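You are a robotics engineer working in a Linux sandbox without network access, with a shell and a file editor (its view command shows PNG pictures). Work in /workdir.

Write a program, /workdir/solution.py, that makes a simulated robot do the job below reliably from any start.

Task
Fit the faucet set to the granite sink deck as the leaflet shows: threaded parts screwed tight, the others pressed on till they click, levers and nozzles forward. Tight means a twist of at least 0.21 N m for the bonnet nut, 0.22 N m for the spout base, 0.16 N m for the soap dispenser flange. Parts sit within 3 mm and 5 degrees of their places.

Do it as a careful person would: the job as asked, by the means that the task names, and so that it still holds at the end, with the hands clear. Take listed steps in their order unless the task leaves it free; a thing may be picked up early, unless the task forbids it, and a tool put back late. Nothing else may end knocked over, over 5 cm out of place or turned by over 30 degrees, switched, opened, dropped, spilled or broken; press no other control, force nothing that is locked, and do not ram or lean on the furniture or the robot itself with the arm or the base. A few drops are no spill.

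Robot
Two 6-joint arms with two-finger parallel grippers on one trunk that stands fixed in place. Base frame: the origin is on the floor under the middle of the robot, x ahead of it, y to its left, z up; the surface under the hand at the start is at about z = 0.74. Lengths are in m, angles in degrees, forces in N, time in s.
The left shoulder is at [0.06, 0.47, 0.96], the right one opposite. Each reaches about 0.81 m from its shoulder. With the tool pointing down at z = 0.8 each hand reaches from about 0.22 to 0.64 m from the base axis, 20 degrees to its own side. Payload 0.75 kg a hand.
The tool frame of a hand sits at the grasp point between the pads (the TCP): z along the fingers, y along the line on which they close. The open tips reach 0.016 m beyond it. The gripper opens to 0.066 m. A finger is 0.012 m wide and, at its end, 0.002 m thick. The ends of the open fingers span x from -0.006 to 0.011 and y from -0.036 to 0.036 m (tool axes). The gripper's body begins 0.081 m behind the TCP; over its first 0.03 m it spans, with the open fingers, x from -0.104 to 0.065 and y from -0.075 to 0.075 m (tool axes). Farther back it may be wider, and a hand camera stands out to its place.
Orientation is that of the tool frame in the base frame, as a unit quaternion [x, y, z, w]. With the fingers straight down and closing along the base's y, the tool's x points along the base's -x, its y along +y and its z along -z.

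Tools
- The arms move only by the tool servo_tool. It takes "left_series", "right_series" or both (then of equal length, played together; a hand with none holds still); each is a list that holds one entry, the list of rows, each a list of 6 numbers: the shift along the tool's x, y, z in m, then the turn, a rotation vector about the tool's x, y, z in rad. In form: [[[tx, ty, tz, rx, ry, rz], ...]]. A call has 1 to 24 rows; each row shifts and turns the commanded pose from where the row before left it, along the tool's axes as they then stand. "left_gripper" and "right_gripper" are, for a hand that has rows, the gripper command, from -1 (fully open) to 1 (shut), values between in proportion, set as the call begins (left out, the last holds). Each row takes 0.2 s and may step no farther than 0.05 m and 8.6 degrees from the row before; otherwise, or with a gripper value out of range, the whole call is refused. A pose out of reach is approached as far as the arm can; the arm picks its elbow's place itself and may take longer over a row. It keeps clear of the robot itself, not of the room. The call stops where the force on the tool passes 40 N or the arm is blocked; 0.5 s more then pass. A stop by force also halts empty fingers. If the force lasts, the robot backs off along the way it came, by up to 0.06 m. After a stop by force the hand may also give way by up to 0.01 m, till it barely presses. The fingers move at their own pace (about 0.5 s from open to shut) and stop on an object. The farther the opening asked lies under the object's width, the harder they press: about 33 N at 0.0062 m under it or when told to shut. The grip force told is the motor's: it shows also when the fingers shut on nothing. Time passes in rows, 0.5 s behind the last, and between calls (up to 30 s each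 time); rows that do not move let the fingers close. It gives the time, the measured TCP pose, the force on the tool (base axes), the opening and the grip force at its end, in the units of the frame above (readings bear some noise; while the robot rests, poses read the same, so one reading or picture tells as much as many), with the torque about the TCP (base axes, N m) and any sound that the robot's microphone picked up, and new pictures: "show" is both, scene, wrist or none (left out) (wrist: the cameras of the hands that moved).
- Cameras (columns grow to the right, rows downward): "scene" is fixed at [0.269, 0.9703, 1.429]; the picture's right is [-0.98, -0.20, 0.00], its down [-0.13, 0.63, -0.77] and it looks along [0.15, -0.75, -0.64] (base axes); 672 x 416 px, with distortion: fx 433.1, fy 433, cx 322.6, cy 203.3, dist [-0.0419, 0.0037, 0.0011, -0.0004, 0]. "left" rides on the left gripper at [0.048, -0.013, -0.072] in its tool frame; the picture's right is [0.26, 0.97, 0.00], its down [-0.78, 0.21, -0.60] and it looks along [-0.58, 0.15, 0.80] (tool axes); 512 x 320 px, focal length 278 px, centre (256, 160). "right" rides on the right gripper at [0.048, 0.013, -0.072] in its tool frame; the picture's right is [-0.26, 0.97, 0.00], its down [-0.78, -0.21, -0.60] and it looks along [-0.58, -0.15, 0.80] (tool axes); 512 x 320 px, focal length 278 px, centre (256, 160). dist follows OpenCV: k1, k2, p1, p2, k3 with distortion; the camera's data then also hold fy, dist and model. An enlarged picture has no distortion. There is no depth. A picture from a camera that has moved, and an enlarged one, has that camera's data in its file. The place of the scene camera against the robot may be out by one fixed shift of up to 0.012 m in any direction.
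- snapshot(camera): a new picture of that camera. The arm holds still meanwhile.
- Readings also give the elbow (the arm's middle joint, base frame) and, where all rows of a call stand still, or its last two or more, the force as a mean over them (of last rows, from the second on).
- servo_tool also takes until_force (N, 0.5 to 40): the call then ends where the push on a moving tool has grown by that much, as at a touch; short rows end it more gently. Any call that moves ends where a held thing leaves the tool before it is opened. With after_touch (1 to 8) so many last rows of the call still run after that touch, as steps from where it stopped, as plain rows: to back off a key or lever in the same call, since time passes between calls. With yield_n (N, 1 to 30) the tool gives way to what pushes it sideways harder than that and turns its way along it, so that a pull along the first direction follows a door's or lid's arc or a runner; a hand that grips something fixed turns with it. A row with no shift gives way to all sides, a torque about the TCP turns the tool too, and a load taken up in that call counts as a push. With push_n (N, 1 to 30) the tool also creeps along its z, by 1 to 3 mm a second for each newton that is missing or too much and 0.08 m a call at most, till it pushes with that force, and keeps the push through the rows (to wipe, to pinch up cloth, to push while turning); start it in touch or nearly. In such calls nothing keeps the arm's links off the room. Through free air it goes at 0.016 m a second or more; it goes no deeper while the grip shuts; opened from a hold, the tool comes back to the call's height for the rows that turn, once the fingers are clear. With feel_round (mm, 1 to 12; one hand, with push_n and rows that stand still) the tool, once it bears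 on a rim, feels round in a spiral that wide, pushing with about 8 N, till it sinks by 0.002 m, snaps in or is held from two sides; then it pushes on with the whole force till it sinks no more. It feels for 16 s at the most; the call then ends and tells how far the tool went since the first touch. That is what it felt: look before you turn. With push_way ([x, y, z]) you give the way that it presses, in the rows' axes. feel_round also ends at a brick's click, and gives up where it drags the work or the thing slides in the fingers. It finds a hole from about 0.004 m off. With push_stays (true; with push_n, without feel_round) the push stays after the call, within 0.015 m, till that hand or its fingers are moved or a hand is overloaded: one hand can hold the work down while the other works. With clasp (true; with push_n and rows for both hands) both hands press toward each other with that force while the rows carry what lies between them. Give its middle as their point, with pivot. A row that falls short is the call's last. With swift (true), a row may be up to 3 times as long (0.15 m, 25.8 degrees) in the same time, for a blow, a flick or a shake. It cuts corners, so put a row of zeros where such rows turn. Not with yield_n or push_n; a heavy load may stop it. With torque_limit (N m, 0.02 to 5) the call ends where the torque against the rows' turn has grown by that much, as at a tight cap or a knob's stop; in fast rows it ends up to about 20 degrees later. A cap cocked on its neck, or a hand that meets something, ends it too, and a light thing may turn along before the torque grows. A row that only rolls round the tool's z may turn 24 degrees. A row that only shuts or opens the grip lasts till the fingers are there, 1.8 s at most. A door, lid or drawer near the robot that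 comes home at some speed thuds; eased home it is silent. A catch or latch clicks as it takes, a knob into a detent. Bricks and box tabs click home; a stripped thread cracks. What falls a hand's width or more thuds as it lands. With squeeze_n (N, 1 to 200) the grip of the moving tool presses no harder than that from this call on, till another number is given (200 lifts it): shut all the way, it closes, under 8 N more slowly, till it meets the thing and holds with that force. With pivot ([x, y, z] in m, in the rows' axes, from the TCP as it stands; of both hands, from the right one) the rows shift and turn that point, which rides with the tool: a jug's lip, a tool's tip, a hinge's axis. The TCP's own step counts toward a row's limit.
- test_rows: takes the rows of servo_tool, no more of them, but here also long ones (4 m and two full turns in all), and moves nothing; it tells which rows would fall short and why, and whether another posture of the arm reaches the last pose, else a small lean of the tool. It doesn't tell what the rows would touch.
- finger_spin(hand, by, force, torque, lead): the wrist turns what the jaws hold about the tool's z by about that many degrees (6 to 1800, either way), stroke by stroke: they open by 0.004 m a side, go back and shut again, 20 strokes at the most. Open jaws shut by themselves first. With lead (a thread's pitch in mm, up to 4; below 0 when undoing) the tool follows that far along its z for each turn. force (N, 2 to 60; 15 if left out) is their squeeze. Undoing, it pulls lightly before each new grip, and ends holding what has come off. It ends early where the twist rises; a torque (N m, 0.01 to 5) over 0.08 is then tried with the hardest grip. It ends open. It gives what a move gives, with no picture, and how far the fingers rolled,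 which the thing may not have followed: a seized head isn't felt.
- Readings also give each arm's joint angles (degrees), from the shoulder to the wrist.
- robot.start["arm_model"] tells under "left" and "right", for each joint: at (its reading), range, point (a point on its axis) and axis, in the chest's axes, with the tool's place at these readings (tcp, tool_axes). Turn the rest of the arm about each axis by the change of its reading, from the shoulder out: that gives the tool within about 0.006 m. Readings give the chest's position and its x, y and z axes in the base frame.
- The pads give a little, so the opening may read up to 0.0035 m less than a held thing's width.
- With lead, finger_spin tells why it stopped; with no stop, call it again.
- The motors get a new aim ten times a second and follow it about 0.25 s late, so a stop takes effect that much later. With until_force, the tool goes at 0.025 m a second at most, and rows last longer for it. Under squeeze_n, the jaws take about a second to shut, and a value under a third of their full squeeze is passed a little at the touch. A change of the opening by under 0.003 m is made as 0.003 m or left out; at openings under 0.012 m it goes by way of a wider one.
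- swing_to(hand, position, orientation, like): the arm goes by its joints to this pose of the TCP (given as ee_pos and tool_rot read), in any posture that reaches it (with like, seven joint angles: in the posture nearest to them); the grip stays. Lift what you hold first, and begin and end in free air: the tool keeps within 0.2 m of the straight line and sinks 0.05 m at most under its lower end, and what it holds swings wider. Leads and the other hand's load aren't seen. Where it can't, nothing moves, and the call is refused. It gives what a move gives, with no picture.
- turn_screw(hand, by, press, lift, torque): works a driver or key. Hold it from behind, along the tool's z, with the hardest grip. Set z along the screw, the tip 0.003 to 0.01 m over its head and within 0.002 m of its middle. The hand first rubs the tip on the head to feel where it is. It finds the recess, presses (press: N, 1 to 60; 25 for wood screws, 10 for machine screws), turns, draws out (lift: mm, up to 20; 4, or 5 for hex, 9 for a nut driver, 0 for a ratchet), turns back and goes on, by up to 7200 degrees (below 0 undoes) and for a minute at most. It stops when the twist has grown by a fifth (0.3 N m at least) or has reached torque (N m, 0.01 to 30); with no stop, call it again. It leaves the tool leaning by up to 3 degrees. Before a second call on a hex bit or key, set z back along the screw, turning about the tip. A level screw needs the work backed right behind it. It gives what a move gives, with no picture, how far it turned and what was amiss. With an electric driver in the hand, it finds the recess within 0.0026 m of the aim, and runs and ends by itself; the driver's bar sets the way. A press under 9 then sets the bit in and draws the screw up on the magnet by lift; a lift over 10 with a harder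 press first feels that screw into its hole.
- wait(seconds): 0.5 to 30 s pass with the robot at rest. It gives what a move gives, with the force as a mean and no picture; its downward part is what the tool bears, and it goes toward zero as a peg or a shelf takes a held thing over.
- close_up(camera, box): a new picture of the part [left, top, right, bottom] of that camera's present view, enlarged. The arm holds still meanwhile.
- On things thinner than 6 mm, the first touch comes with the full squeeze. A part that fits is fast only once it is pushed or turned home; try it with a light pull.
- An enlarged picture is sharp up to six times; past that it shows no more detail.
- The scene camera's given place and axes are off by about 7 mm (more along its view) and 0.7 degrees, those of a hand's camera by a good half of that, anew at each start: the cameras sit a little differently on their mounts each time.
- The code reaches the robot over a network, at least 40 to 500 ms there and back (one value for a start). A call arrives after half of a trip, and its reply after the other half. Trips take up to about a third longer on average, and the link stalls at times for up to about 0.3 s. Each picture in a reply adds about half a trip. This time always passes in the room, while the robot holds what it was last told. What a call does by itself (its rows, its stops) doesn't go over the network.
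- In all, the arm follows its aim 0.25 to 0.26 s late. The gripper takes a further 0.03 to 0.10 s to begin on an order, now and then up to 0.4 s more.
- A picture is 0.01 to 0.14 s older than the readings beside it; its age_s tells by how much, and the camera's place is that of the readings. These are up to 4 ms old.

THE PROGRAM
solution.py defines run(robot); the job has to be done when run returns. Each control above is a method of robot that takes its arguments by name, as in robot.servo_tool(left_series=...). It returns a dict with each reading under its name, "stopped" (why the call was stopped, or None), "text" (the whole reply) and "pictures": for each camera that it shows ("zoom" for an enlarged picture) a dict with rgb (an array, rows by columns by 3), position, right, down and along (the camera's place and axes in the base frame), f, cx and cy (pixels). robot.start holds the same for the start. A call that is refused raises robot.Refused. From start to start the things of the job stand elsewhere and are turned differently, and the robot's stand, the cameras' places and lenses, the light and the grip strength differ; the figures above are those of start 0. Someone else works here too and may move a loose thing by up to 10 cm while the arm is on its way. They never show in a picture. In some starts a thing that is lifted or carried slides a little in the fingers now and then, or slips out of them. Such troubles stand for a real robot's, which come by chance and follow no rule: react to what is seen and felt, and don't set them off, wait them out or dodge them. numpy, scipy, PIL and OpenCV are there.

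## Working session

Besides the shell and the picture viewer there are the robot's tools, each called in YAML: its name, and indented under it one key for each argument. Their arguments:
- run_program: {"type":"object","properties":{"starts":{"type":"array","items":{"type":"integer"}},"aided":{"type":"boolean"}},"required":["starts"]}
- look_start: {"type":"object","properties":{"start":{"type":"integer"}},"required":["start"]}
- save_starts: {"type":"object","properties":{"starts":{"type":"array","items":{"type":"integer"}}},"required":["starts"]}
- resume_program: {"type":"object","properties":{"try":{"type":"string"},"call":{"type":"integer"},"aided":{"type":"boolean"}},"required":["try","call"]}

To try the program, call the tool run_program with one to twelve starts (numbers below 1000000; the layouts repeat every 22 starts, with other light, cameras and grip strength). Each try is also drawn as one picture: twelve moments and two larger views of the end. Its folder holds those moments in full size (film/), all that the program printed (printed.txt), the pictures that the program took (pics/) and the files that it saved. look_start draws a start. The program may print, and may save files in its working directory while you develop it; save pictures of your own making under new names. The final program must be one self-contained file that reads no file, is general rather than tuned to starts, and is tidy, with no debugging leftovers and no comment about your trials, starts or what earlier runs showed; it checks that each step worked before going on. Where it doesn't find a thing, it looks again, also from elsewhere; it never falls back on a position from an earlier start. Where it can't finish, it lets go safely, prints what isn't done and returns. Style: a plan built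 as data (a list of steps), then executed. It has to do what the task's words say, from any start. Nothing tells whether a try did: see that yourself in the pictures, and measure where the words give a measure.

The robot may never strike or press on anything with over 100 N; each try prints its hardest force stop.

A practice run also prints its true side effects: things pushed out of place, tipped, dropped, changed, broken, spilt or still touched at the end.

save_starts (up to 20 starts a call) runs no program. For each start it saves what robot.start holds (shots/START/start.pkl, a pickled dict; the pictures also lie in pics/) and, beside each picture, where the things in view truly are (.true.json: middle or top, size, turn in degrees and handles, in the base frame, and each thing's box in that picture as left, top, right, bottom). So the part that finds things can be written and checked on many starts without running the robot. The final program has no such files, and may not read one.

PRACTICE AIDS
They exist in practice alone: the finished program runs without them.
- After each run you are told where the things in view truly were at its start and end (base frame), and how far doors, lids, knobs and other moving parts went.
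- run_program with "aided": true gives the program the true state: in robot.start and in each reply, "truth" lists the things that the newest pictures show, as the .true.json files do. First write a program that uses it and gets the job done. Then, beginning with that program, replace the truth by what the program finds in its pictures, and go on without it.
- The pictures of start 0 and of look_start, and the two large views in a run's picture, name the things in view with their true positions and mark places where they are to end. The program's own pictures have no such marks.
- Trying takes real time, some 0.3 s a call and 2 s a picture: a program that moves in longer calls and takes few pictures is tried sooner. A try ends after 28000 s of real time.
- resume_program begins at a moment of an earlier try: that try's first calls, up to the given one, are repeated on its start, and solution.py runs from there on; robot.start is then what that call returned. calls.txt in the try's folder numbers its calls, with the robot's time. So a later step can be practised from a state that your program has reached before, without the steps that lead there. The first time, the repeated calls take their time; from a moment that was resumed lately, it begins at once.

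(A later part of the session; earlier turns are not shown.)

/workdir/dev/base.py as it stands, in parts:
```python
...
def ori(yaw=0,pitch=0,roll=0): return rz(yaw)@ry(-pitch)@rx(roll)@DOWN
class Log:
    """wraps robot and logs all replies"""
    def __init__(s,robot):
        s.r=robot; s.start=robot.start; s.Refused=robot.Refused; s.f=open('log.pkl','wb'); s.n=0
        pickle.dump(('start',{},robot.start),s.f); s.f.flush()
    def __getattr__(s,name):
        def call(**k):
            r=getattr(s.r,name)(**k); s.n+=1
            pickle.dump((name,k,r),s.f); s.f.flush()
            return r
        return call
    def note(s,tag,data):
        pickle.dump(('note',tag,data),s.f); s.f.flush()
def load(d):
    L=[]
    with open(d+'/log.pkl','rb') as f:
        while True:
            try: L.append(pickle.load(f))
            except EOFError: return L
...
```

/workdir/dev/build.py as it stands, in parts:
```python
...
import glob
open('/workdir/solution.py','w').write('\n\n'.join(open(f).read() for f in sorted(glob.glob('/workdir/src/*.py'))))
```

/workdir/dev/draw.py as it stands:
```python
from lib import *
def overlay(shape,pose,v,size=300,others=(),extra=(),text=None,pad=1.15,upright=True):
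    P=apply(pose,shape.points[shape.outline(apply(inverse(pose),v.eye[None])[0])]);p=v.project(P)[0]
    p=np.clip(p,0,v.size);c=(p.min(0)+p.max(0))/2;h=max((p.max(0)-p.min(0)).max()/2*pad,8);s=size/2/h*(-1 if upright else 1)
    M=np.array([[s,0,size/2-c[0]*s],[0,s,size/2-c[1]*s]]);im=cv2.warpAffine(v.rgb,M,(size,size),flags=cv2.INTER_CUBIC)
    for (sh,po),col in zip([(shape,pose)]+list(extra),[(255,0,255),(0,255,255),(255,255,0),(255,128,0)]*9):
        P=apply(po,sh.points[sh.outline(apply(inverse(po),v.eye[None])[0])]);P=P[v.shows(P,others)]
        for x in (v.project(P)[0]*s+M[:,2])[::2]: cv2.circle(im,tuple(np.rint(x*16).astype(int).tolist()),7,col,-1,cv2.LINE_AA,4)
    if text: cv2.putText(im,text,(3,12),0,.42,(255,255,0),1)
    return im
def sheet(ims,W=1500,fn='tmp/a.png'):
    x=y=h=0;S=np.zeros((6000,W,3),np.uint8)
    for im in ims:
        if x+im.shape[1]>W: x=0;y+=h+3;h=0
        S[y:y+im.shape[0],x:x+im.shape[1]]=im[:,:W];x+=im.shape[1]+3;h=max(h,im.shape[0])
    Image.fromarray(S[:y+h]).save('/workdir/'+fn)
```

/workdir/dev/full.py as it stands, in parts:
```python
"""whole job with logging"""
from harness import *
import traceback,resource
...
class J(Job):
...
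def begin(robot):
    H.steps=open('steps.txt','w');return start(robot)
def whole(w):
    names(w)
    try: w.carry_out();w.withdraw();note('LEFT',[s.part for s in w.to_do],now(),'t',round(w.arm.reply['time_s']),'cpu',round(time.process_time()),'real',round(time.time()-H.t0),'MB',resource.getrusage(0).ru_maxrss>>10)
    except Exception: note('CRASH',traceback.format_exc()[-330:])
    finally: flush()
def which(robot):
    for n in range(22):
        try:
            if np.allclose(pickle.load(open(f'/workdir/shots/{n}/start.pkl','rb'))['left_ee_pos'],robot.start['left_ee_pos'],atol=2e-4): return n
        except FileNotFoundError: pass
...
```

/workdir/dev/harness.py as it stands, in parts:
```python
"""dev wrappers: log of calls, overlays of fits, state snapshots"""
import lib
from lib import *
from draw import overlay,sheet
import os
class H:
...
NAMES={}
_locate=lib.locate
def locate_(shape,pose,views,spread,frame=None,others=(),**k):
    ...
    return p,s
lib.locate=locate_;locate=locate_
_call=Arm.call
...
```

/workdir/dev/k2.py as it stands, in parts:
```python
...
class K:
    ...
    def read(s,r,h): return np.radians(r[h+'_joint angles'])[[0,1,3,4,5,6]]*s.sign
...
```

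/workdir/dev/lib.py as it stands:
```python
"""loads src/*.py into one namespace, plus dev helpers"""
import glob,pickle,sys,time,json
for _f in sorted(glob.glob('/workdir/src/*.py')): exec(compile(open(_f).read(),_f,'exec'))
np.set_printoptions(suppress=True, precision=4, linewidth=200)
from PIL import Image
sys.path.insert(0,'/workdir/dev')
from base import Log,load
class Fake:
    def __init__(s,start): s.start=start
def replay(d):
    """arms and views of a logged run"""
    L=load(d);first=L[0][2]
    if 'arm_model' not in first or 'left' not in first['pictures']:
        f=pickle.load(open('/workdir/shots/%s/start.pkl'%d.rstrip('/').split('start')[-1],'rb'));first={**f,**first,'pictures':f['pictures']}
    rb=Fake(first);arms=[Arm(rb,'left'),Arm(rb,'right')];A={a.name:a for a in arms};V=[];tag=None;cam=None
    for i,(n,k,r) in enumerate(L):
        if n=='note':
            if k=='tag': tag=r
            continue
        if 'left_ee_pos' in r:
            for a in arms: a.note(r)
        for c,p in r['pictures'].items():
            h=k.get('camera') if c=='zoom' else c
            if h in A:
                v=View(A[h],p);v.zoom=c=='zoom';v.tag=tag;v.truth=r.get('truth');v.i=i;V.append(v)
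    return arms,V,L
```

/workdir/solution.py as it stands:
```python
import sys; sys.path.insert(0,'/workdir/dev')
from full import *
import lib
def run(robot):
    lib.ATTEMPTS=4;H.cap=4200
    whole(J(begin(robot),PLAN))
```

```bash
cd /workdir; cat > dev/build_logged.py <<'E'
"""python3 dev/build_logged.py [cap] -> single-file solution.py with the logging harness appended"""
import glob,re,sys
src='\n\n'.join(open(f).read() for f in sorted(glob.glob('/workdir/src/*.py')))
base=open('/workdir/dev/base.py').read();log=base[base.index('class Log'):base.index('def load')]
draw=open('/workdir/dev/draw.py').read().replace('from lib import *','')
har=open('/workdir/dev/harness.py').read().replace('import lib\n','').replace('from lib import *\n','').replace('from draw import overlay,sheet\n','').replace('_locate=lib.locate','_locate=locate').replace('lib.locate=locate_;','')
full=open('/workdir/dev/full.py').read().replace('from harness import *','');full=full[:full.index('def which')]
cap=sys.argv[1] if len(sys.argv)>1 else '4300'
open('/workdir/solution.py','w').write(src+'\nimport pickle,time,sys\nfrom PIL import Image\n'+log+draw+har+full+f'''
def run(robot):
    global TIME_LIMIT
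    TIME_LIMIT=H.cap={cap}
    whole(J(begin(robot),PLAN))
''')
E
python3 dev/build_logged.py && python3 -c "
import importlib.util,sys
s=importlib.util.spec_from_file_location('s','/workdir/solution.py');m=importlib.util.module_from_spec(s);sys.modules['s']=m;s.loader.exec_module(m);print('ok',m.J)"; grep -n "lib\." solution.py; sleep 150; cat tmp/simA.txt tmp/simB.txt | sed -E 's/ [0-4]s;/;/g' | cut -c1-900
```

```text
ok <class 's.J'>
1641:        with contextlib.suppress(Failed):
2115:    @contextlib.contextmanager

== 9 nut: r6 (STR45/45); sprayer: l13> r10 r17 r15 r13 r11 r8 r6; spout: l11 (TOW [-36 2 -0]) l7 (lean1 up-0.1 end0.1) (vis0.0); END [0 0] [0 0] 473 calls 109 s

== 1 sprayer: l15> r11 r18 r10 r9 r6; spout: l18 (TOW [-42 3 0]) l8 (lean0 up0.2 end-1.2) (lean0 up-1.6 end-0.1); 
== 13 cap: [pump head]l4> [air gap body]l1 (DRAG -1 [-34 -4] 12 True) l4; sprayer: l14> r11 r19 r20 r4; spout: l7 (TOW [-30 1 -0]) l3 (lean1 up-0.1 end-1.7) (lean0 up-2.1 end-0.4); END [-34 -4] [-34 -4] 481 calls 97 s

== 6 spout: l3 (lean1 up-1.3 end-0.5); 
```

```bash
cd /workdir; cat src/50_grasp.py src/60_route.py
```

```text
# ---------------------------------------------------------------- grasps

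SPINS = np.arange(0, 360, 5) * DEG
PITCHES = np.arange(-175, 181, 5) * DEG
PADS = shift(3 * MM, 0, 9 * MM)


@dataclass(frozen=True)
class Grip:
    """A round or hexagonal stretch of a part's axis that the fingers may close on (mm, degrees).

    Only a firm grip serves to fasten the part. On a soft part the fingers shut no farther than a given gap.
    The stretch may also lie on a nozzle that sticks out at some height.
    """
    low: float
    high: float
    width: float
    opening: float = 0.0
    sides: int = 0
    cost: float = 0.0
    shut: float = 0.0
    depth: float = 9.0
    steepest: float = 62.0
    firm: bool = True
    nozzle: float = 0.0

    @property
    def frame(self):
        return shift(z=self.nozzle * MM) @ turn(1, math.pi / 2 * bool(self.nozzle))

    @property
    def gap(self):
        return min((self.opening or self.width + 16) * MM, GRIP_OPEN)

    def poses(self):
        """Tool poses in the part's frame, by spin about the stretch and pitch from its top."""
        length, pitch = self.high - self.low, PITCHES
        pad_z = 16.5 - np.minimum(min(length / 2, self.depth), max(self.depth, 9) - 3 * np.sin(pitch) ** 2)
        pad_x = 3 + np.clip(2 * np.sin(2 * pitch), -1, 1) * max(0, 5 - length / 3)
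        corners = (16.5 - pad_z) * -np.cos(pitch) - (np.array([[-2], [8]]) - pad_x) * np.sin(pitch)
        middle = (self.low + self.high) / 2
        height = np.where(np.cos(pitch) > 0, np.maximum(middle, self.low - corners.min(0)), np.minimum(middle, self.high - corners.max(0)))
        return self.frame @ turn(2, SPINS)[:, None] @ shift(z=height * MM) @ hand_down(0, pitch) @ shift(-pad_x * MM, 0, -pad_z * MM)


GRIPS = {
    "gasket": [Grip(-depth, 3 + depth, 52, 66, cost=cost, shut=46.5) for depth, cost in ((4.5, 0), (2, 1.5), (0, 3))],
    "cartridge": [Grip(27, 36, 12.6, 30)],
    "spout base": [Grip(14, 34, 36)],
    "nut": [Grip(2.5, 15, 32, sides=6), Grip(2.5, 15, 36, 48, cost=2, firm=False)],
    "escutcheon": [Grip(10, 29, 45.5)],
    "lever": [Grip(14, 30, 27), Grip(20, 30, 27, cost=0.3)],
    "button": [Grip(10, 17, 22, 36)],
    "cap": [Grip(2.5, 15, 35.4), Grip(10, 16, 35.4, 45, cost=2, depth=3.5, firm=False)],
    "cover": [Grip(27, 51, 42.5, 58)],
    "flange": [Grip(9, 22, 31)],
    "holder": [Grip(23, 40, 32), Grip(33, 40, 31, 41, cost=2, depth=3.5, firm=False)],
    "pump": [Grip(53.5, 61, 22, 32), Grip(63, 78, 7, 17, cost=0.3, depth=5), Grip(30, 50, 12, 22, cost=0.3),
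             Grip(53.5, 61, 22, 31, cost=1.5, depth=3), Grip(30, 50, 12, 21, cost=1.5, depth=2.7)],
    "pump head": [Grip(3, 20, 23), Grip(14, 21, 23, 33, cost=2, depth=3.5, firm=False),
                  Grip(18, 36, 6.8, 18, cost=2, firm=False, nozzle=18)],
    "sprayer": [Grip(34, 58, 24), Grip(60, 80, 25.5, cost=0.1), Grip(88, 106, 26.8, cost=0.2),
                Grip(34, 58, 24, 31, cost=1.5), Grip(10, 28, 20, 28, cost=2, firm=False)],
    "spout": [Grip(low, low + 20, 20, 38, cost=low / 100, depth=12, steepest=82) for low in (52, 72, 92, 112)],
    "air gap body": [Grip(12, 32, 30)],
    "soap stud": [Grip(4, 15, 20)],
}
# The top faces that the fingertips can press on: inner and outer radius, and height (mm).
TOPS = {"gasket": (14, 26, 3), "lever": (4.5, 12, 32), "button": (0, 10, 18.5), "cap": (0, 16, 16), "cover": (0, 16, 57.5),
        "holder": (11.7, 15.4, 40), "pump head": (0, 10, 22)}
KEYED = ("lever", "pump head", "sprayer", "spout")
# The parts whose weight matters (N), with their centres of gravity (mm).
WEIGHTS = {"spout": (5.0, (37, 0, 125))}
# The torques that the shoulder can lift against, and that a part can put on the pads without turning (N m).
SHOULDER_TORQUE, PAD_TORQUE = 12.4, 0.09

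# How a part can rest on the table: the lean of its axis and its roll about it (degrees), and how unusual that is.
STANDING, UPSIDE_DOWN = (0, 0, 0), (180, 0, 1)
RESTS = {
    "gasket": [STANDING],
    "cartridge": [STANDING, (79.6, 0, 1)],
    "spout base": [STANDING, (105, 0, 1), UPSIDE_DOWN],
    "nut": [STANDING, (90, 0, 1), UPSIDE_DOWN],
    "escutcheon": [STANDING, (97, 0, 1), UPSIDE_DOWN],
    "lever": [STANDING, (93.5, 82.5, 1), (93.5, -82.5, 1), (174, 0, 1)],
    "button": [STANDING, (45, 0, 1), UPSIDE_DOWN],
    "cap": [STANDING, (90, 0, 1), UPSIDE_DOWN],
    "cover": [STANDING, (90, 0, 0)],
    "flange": [STANDING, (107, 0, 1), UPSIDE_DOWN],
    "holder": [STANDING, (105, 0, 1), (56, 0, 1), UPSIDE_DOWN],
    "pump": [(81, 0, 0)],
    "pump head": [STANDING, (90, 81, 1), (90, -81, 1), UPSIDE_DOWN],
    "sprayer": [(89, 90, 0), (89, -90, 0)],
    "spout": [(91, 90, 1), (91, -90, 1)],
}


def family(kind):
    """The kind without its colour."""
    return kind.split(" ", 1)[1] if kind.startswith(("red ", "blue ", "hot ", "cold ")) else kind


class Grasps:
    """All the ways to hold one kind of part, as arrays by grip, spin and pitch."""

    def __init__(self, kind, shape, hand):
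        self.hand, self.grips, self.keyed = hand, GRIPS[family(kind)], family(kind) in KEYED
        self.round = not self.keyed and not self.grips[0].sides
        self.poses = np.array([grip.poses() for grip in self.grips])
        self.rests = rest_poses(kind, shape)
        self.weight, self.balance = WEIGHTS.get(kind, (0.0, None))
        self.costs = np.zeros(self.poses.shape[:3])
        self.flimsy = np.reshape([0 if grip.firm else np.inf for grip in self.grips], (-1, 1, 1))
        for grip, poses, costs in zip(self.grips, self.poses, self.costs):
            costs += grip.cost
            if kind == "spout":
                costs += np.where(np.abs(np.cos(SPINS)) < 0.6, (np.cos(SPINS) / 0.3) ** 2, np.inf)[:, None]
            if grip.sides:
                costs[np.abs(wrap(SPINS - math.pi / 2, 2 * math.pi / grip.sides)) > DEG] = np.inf
            points = np.vstack([hand.points(gap) - [0, 0, back] for gap in ((grip.width + 7) * MM, grip.gap) for back in (0, 15 * MM)])
            room = self.room(shape, shape.solid, poses if self.keyed else poses[:1], points, np.tile(np.array([0.5, 0.5, 6])[hand.margins], 4))
            costs += np.where(room < 0, np.inf, 0)
            if self.keyed:
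                places = apply(inverse(grip.frame), (np.moveaxis(np.indices(shape.solid.shape), 0, -1) - 1) * shape.cell + shape.low)
                outlying = shape.solid & (np.linalg.norm(places[..., :2], axis=-1) >= (grip.width / 2 + 2.5) * MM)
                room = self.room(shape, outlying, poses, hand.points(grip.width * MM), 0)
                costs += np.where(room < 1.5, np.inf, np.maximum(4 - room, 0) / 1.5)

    @staticmethod
    def room(shape, solid, poses, points, needed):
        """By how many mm more than needed the points of the hand clear, at each pose, some cells of a shape."""
        room = ndimage.distance_transform_edt(~np.pad(solid, 14)) * shape.cell / MM
        cells = (np.clip(shape.cells(apply(row, points)) + 14, 0, np.array(room.shape) - 1) for row in poses)
        return np.array([(room[tuple(np.moveaxis(row, -1, 0))] - needed).min(-1) for row in cells])

    def strain(self, arm, pose, grasps):
        """By how much the shoulder and the pads are overtaxed when the part is lifted from a pose (N m)."""
        tools, middle = pose @ grasps, (pose @ shift(*np.multiply(self.balance, MM)))[:3, 3]
        on_pads = (np.cross(middle - (tools @ PADS)[..., :3, 3], self.weight * UP) * tools[..., :3, 1]).sum(-1)
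        return arm.loads(arm.solve(tools), (5, middle, self.weight))[1] - SHOULDER_TORQUE, np.abs(on_pads) - PAD_TORQUE

    def rate(self, arm, pose, relief, budget=np.inf, any_spin=False):
        """Cost of each grasp for a part at this pose: infinite where the arm can't take and lift it within the budget."""
        costs = self.costs.min(1, keepdims=True) + 0 * self.poses[..., 0, 0] if any_spin else self.costs.copy()
        costs[-self.poses[..., :3, 2] @ pose[2, :3] < math.cos(self.grips[0].steepest * DEG)] = np.inf
        index = costs < budget
        costs[index] += posture_costs(arm, pose @ self.poses[index])
        if self.weight:
            index = costs < budget
            costs[index] += [5, 100] @ np.maximum(self.strain(arm, pose, self.poses[index]), 0)
        for k, grip in enumerate(self.grips):
            for gap, dip in ((grip.gap, 3.5 * MM), (grip.width * MM, 0.5 * MM)):
                for index in np.array_split(np.argwhere((costs < budget)[k]), 6):
                    points = apply(pose @ self.poses[(k, *index.T)], self.hand.points(gap))
                    costs[(k, *index.T)] += relief.crowding(points, self.hand.margins, dip) / 2
        return np.where(costs < budget, costs, np.inf)

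    def shared(self, costs):
        """A round part may be turned in the hand at no cost, so any spin counts for all."""
        return costs if self.keyed else np.broadcast_to(costs.min(1, keepdims=True), costs.shape)


def posture_costs(arm, tools):
    """Infinite where the arm can't stand at the tool pose, just above it and just behind it; else low for an easy posture."""
    behind = tools @ shift(z=-0.035)
    q, above = arm.solve(tools), arm.solve(shift(z=0.05) @ tools)
    back, camera = arm.solve(behind, q), (behind @ [0.058, 0, -0.08, 1])[..., [0, 2]]
    fine = (arm.comfortable(q) & arm.comfortable(above) & arm.reaches(back) & (np.abs(q[..., 3] - above[..., 3]) < 40 * DEG)
            & (tools[..., 0, 3] - arm.hand * tools[..., 0, 2] > 0.16) & (camera > np.add(BODY, 0.018)).any(-1))
    bend, kink = np.minimum(q[..., 2], above[..., 2]) - arm.crank, np.minimum(np.abs(q[..., 4]), np.abs(above[..., 4]))
    cost = (((tools[..., 2, 0] + 0.35) / 0.6) ** 2 + (tools[..., 2, 1] / 0.5) ** 2 + (22 * DEG / bend) ** 3 + (27 * DEG / kink) ** 3
            + (q[..., 1] / (67 * DEG)) ** 20 + (back[..., 2] / (152 * DEG)) ** 30 + (q[..., 3] / (100 * DEG)) ** 4 + (q[..., 5] / (140 * DEG)) ** 4)
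    return np.where(fine, cost, np.inf)


def rest_poses(kind, shape):
    """The poses in which a part lies on the plane z = 0 with its middle over the origin, each with how unusual it is."""
    poses = []
    for lean, roll, oddness in RESTS.get(family(kind), ()):
        pose = turn(1, lean * DEG) @ turn(2, roll * DEG)
        middle = apply(pose, shape.middle[None])[0]
        poses.append((shift(-middle[0], -middle[1], -apply(pose, shape.points)[:, 2].min()) @ pose, oddness))
    return poses
# ---------------------------------------------------------------- routes

DETOUR = 2.5
HOPELESS = 60


@dataclass
class Move:
    """Take a part with this arm and grasp, and bring it to the pose."""
    cost: float
    arm: Arm
    grip: Grip
    grasp: np.ndarray
    pose: np.ndarray
    final: bool

    def __lt__(self, other):
        return self.cost < other.cost


def stroke_costs(costs, steps):
    """Cost of starting at each spin and turning clockwise by so many steps of spin."""
    return np.mean([np.roll(costs, k, 1) for k in range(steps + 1)], 0)


class Router:
    """Chooses the arm and grasp that get a part to its goal, if need be by way of a free spot on the table."""

    def __init__(self, scene, arms):
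        self.scene, self.arms, self.known = scene, arms, {}

    def grasps(self, thing):
        if thing.kind not in self.known:
            self.known[thing.kind] = Grasps(thing.kind, thing.shape, self.scene.hand)
        return self.known[thing.kind]

    def best(self, grasps, arm, taking, leaving, pose, final):
        """The cheapest move, given the costs of the grasps at both ends."""
        total = taking + grasps.shared(leaving)
        grip, spin, pitch = np.unravel_index(total.argmin(), total.shape)
        if not grasps.keyed:
            pose = pose @ turn(2, SPINS[leaving[grip, :, pitch].argmin()] - SPINS[spin])
        return Move(total.min(), arm, grasps.grips[grip], grasps.poses[grip, spin, pitch], pose, final)

    def spots(self, relief, radius):
        """Free places among the things on the table, the roomiest first."""
        area = ConvexHull(self.scene.area).equations
        grid = np.stack(np.meshgrid(np.arange(0.27, 0.6, 0.006), np.arange(-0.5, 0.5, 0.006)), -1).reshape(-1, 2)
        grid = grid[(grid @ area[:, :2].T + area[:, 2] < -radius).all(1)]
        room = cv2.distanceTransform((relief.maps[0] < relief.table).astype(np.uint8), cv2.DIST_L2, 5)[relief.cells(grid)] * relief.CELL
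        spots = []
        for index in np.argsort(np.abs(grid[:, 1]) / 6 - np.minimum(room, radius + 0.04)):
            if room[index] > radius and all(np.linalg.norm(grid[index] - spot) > 0.045 for spot in spots):
                spots.append(grid[index])
        return spots[:24]

    def onward(self, grasps, pose, relief, finishing, budget):
        """Cost of taking a part up again from this pose and getting it home."""
        upright = pose[2, 2] > 0.99 and grasps.round
        return min((grasps.rate(arm, pose, relief, budget - grasps.shared(costs), upright) + grasps.shared(costs)).min()
                   for arm, costs in finishing.items())

    def with_caution(self, search, thing, *details):
        """The move that a search finds with wide margins round all things, else with narrower ones."""
        for caution in (1.0, 0.33, 0.0):
            move = search(thing, *details, self.scene.relief(thing, caution))
            if move.cost < HOPELESS:
                return move
        raise Failed(f"there is no way to get at the {thing.kind}")

    def next_move(self, thing, goal, step):
        return self.with_caution(self.search, thing, goal, step)

    def next_turn(self, thing, goal):
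        return self.with_caution(self.search_turn, thing, goal)

    def regrasp(self, thing, threaded):
        return self.with_caution(self.search_hold, thing, threaded)

    def push_on(self, thing):
        return self.with_caution(self.search_push, thing)

    def search(self, thing, goal, step, relief):
        """The first move of the cheapest way to bring a part to its goal."""
        grasps = self.grasps(thing)
        taking = {arm: grasps.rate(arm, thing.pose, relief) for arm in self.arms}
        fitting = {arm: grasps.rate(arm, goal, relief, any_spin=not grasps.keyed) + grasps.flimsy for arm in self.arms}
        if step.twist:
            fitting = {arm: np.minimum(stroke_costs(costs, 12), stroke_costs(costs, 6) + 1.5) for arm, costs in fitting.items()}
        best = min(self.best(grasps, arm, taking[arm], fitting[arm], goal, True) for arm in self.arms)
        best.cost, finishing = min(best.cost, HOPELESS), dict(fitting)
        for angle in np.arange(-160, 181, 20) * DEG if thing.kind == "sprayer" else ():
            pose, detour = goal @ turn(2, angle), DETOUR + abs(angle)
            for arm in self.arms:
                leaving = grasps.rate(arm, pose, relief, best.cost - detour) + detour + grasps.flimsy
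                finishing[arm] = np.minimum(finishing[arm], leaving)
                best = min(best, self.best(grasps, arm, taking[arm], leaving, pose, True))
        least = DETOUR + 1 + sum(min(costs.min() for costs in end.values()) for end in (taking, finishing))
        for pose, detour in self.stopovers(thing, relief):
            if best.cost <= least:
                break
            for arm in self.arms:
                budget = best.cost - detour - min(costs.min() for costs in finishing.values()) - grasps.shared(taking[arm])
                leaving = grasps.rate(arm, shift(z=2.5 * MM) @ pose, relief, budget, grasps.round)
                move = self.best(grasps, arm, taking[arm], leaving + detour, pose, False)
                if move < best:
                    progress = angle_between(thing.pose[:3, 2], UP) - angle_between(pose[:3, 2], UP)
                    move.cost += min(self.onward(grasps, pose, relief, finishing, best.cost - move.cost), 30 - 5 * progress)
                    best = min(best, move)
        return best

    def search_turn(self, thing, goal, relief):
        """The move that turns a part in its seat as far as it can towards its goal."""
        grasps, moves = self.grasps(thing), []
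        angle = heading(inverse(thing.pose) @ goal)
        for arm in self.arms:
            worst = grasps.rate(arm, thing.pose, relief)
            for turned in np.linspace(0, angle, int(abs(angle) / (15 * DEG)) + 2)[1:]:
                pose = thing.pose @ turn(2, turned)
                worst = np.maximum(worst, grasps.rate(arm, pose, relief, np.where(np.isfinite(worst), np.inf, 0)))
                moves.append(self.best(grasps, arm, worst, 10 * abs(angle - turned), pose, True))
        return min(moves)

    def search_hold(self, thing, threaded, relief):
        """The move that takes hold of a part where it is."""
        grasps, moves = self.grasps(thing), []
        for arm in self.arms:
            costs = grasps.rate(arm, thing.pose, relief) + grasps.flimsy
            if threaded:
                costs += stroke_costs(grasps.rate(arm, thing.pose, relief, any_spin=True), 6)
            moves.append(self.best(grasps, arm, costs, np.zeros_like(costs), thing.pose, True))
        return min(moves)

    def search_push(self, thing, relief):
        """The move that sets the fingertips on a part's top, as upright as can be."""
        inner, outer, height = TOPS[family(thing.kind)]
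        grip, moves = Grip(height, height, 0, inner + outer - 2), []
        grasps = (turn(2, SPINS)[:, None] @ shift(z=height * MM) @ hand_down(0, PITCHES[np.abs(PITCHES) < 50 * DEG])).reshape(-1, 4, 4)
        grasps = grasps @ shift(-3 * MM, 0, -16.5 * MM)
        tools = thing.pose @ grasps
        shared = relief.crowding(apply(tools, self.scene.hand.points(grip.gap)), self.scene.hand.margins) + 30 * (1 + grasps[:, 2, 2])
        for arm in self.arms:
            costs = shared + posture_costs(arm, tools)
            moves.append(Move(costs.min(), arm, grip, grasps[costs.argmin()], thing.pose, True))
        return min(moves)

    def drag(self, handle, motion):
        """The move that holds a stud while the deck makes a motion, best with one finger behind it."""
        scene, grasps = self.scene, self.grasps(handle)
        after = [thing if thing.loose else thing.moved(motion) for thing in scene.things if thing is not handle]
        ends = (handle.pose, scene.relief(handle)), (motion @ handle.pose, scene.relief(things=after))
        slip = 5 * (1 - np.abs((handle.pose @ grasps.poses)[..., :3, 1] @ unit((ends[1][0] - handle.pose)[:3, 3])))
        costs = {arm: sum(grasps.rate(arm, *end) for end in ends) + slip for arm in self.arms}
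        return min(self.best(grasps, arm, costs[arm], np.zeros_like(costs[arm]), motion @ handle.pose, True) for arm in self.arms)

    def nudge(self, edge, motion):
        """The arm and tool pose with which the shut fingers push along an edge's x while it makes a motion."""
        yaws, tilts = np.meshgrid(np.arange(-60, 61, 10) * DEG, np.arange(20, 71, 5) * DEG)
        tools = edge @ hand_down(yaws.ravel(), tilts.ravel()) @ shift(-3 * MM, 0, -16.5 * MM)
        shared = self.scene.relief().crowding(apply(shift(-0.02) @ tools, self.scene.hand.points(0)), self.scene.hand.margins)
        shared += 3 * (1 - tools[:, :3, 2] @ edge[:3, 0])
        costs = [shared + posture_costs(arm, tools) + posture_costs(arm, motion @ tools) for arm in self.arms]
        if np.min(costs) >= HOPELESS:
            raise Failed("there is no way to push the deck back")
        which, index = np.unravel_index(np.argmin(costs), np.shape(costs))
        return self.arms[which], tools[index]

    def clear_away(self, thing, coming):
        """The move that takes a part to a spot which stays free when other things come."""
        grasps, moves = self.grasps(thing), [Move(HOPELESS, *[None] * 5)]
        later = self.scene.relief(thing, things=self.scene.things + coming)
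        taking = {arm: np.minimum(*[grasps.rate(arm, thing.pose, self.scene.relief(thing, caution)) + risk for caution, risk in ((1, 0), (0.33, 3))])
                  for arm in self.arms}
        for (pose, detour), arm in itertools.product(self.stopovers(thing, later), self.arms):
            if min(moves).cost > DETOUR + 1 + taking[arm].min():
                leaving = grasps.rate(arm, shift(z=2.5 * MM) @ pose, later, min(moves).cost - detour - grasps.shared(taking[arm]), grasps.round)
                moves.append(self.best(grasps, arm, taking[arm], leaving + detour, pose, False))
        if min(moves).cost >= HOPELESS:
            raise Failed(f"there is no way to clear the {thing.kind} away")
        return min(moves)

    def aside(self, arm, thing, hold):
        """A pose on the table at which an arm can leave the part that it holds, else the one where it took it."""
        relief, hand, options = self.scene.relief(thing), self.scene.hand, [(HOPELESS, thing.pose)]
        for pose, detour in self.stopovers(thing, relief):
            poses = pose @ turn(2, [0] if self.grasps(thing).keyed else SPINS[::3])
            tools = shift(z=2.5 * MM) @ poses @ inverse(hold)
            costs = detour + posture_costs(arm, tools) + relief.crowding(apply(tools, hand.points(arm.gap + 0.012)), hand.margins)
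            options.append((costs.min(), poses[costs.argmin()]))
        return min(options, key=MERIT)[1]

    def stopovers(self, thing, relief):
        """Poses in which a part can be left on the table and taken anew, with the cost of doing so."""
        grasps = self.grasps(thing)
        for spot in self.spots(relief, 0.02):
            for rest, oddness in grasps.rests:
                for yaw in SPINS[::6] if grasps.keyed or abs(rest[2, 2]) < 0.99 else [0] if grasps.round else SPINS[:12:3]:
                    pose = shift(*spot, self.scene.table) @ turn(2, yaw) @ rest
                    if not relief.touches(apply(pose, thing.shape.sparse), 2).any():
                        yield pose, DETOUR + 2 * oddness
```

```bash
cd /workdir; cat tmp/simA.txt tmp/simB.txt | sed -E 's/ [0-4]s;/;/g' | cut -c1-900; ls -la solution.py; pgrep -af sim.py
```

```text
== 9 nut: r6 (STR45/45); sprayer: l13> r10 r17 r15 r13 r11 r8 r6; spout: l11 (TOW [-36 2 -0]) l7 (lean1 up-0.1 end0.1) (vis0.0); END [0 0] [0 0] 473 calls 109 s

== 1 sprayer: l15> r11 r18 r10 r9 r6; spout: l18 (TOW [-42 3 0]) l8 (lean0 up0.2 end-1.2) (lean0 up-1.6 end-0.1); END [0 0] [0 0] 258 calls 76 s

== 18 cap: [pump head]l3> [air gap body]l0 (DRAG -1 [-34 -3] 12 True) l2; spout: l3 (lean1 up-0.9 end-0.8); END [-34 -3] [-34 -3] 252 calls 95 s

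== 13 cap: [pump head]l4> [air gap body]l1 (DRAG -1 [-34 -4] 12 True) l4; sprayer: l14> r11 r19 r20 r4; spout: l7 (TOW [-30 1 -0]) l3 (lean1 up-0.1 end-1.7) (lean0 up-2.1 end-0.4); END [-34 -4] [-34 -4] 481 calls 97 s

== 6 spout: l3 (lean1 up-1.3 end-0.5); END [0 0] [0 0] 222 calls 90 s

== 19 cap: [sprayer]l3> [air gap body]l1 (DRAG -1 [-40 -2] 14 True) l1; spout: l8 (TOW [-24 8 0]) l6 (lean1 up-0.0 end0.3) (vis0.0); END [-40 -2] [-40 -2] 233 calls 77 s
-rw-r--r-- 1 agent agent 153951 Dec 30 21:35 solution.py
```

```bash
cd /workdir; cp -r src tmp/src_042
```

```text
(no output)
```

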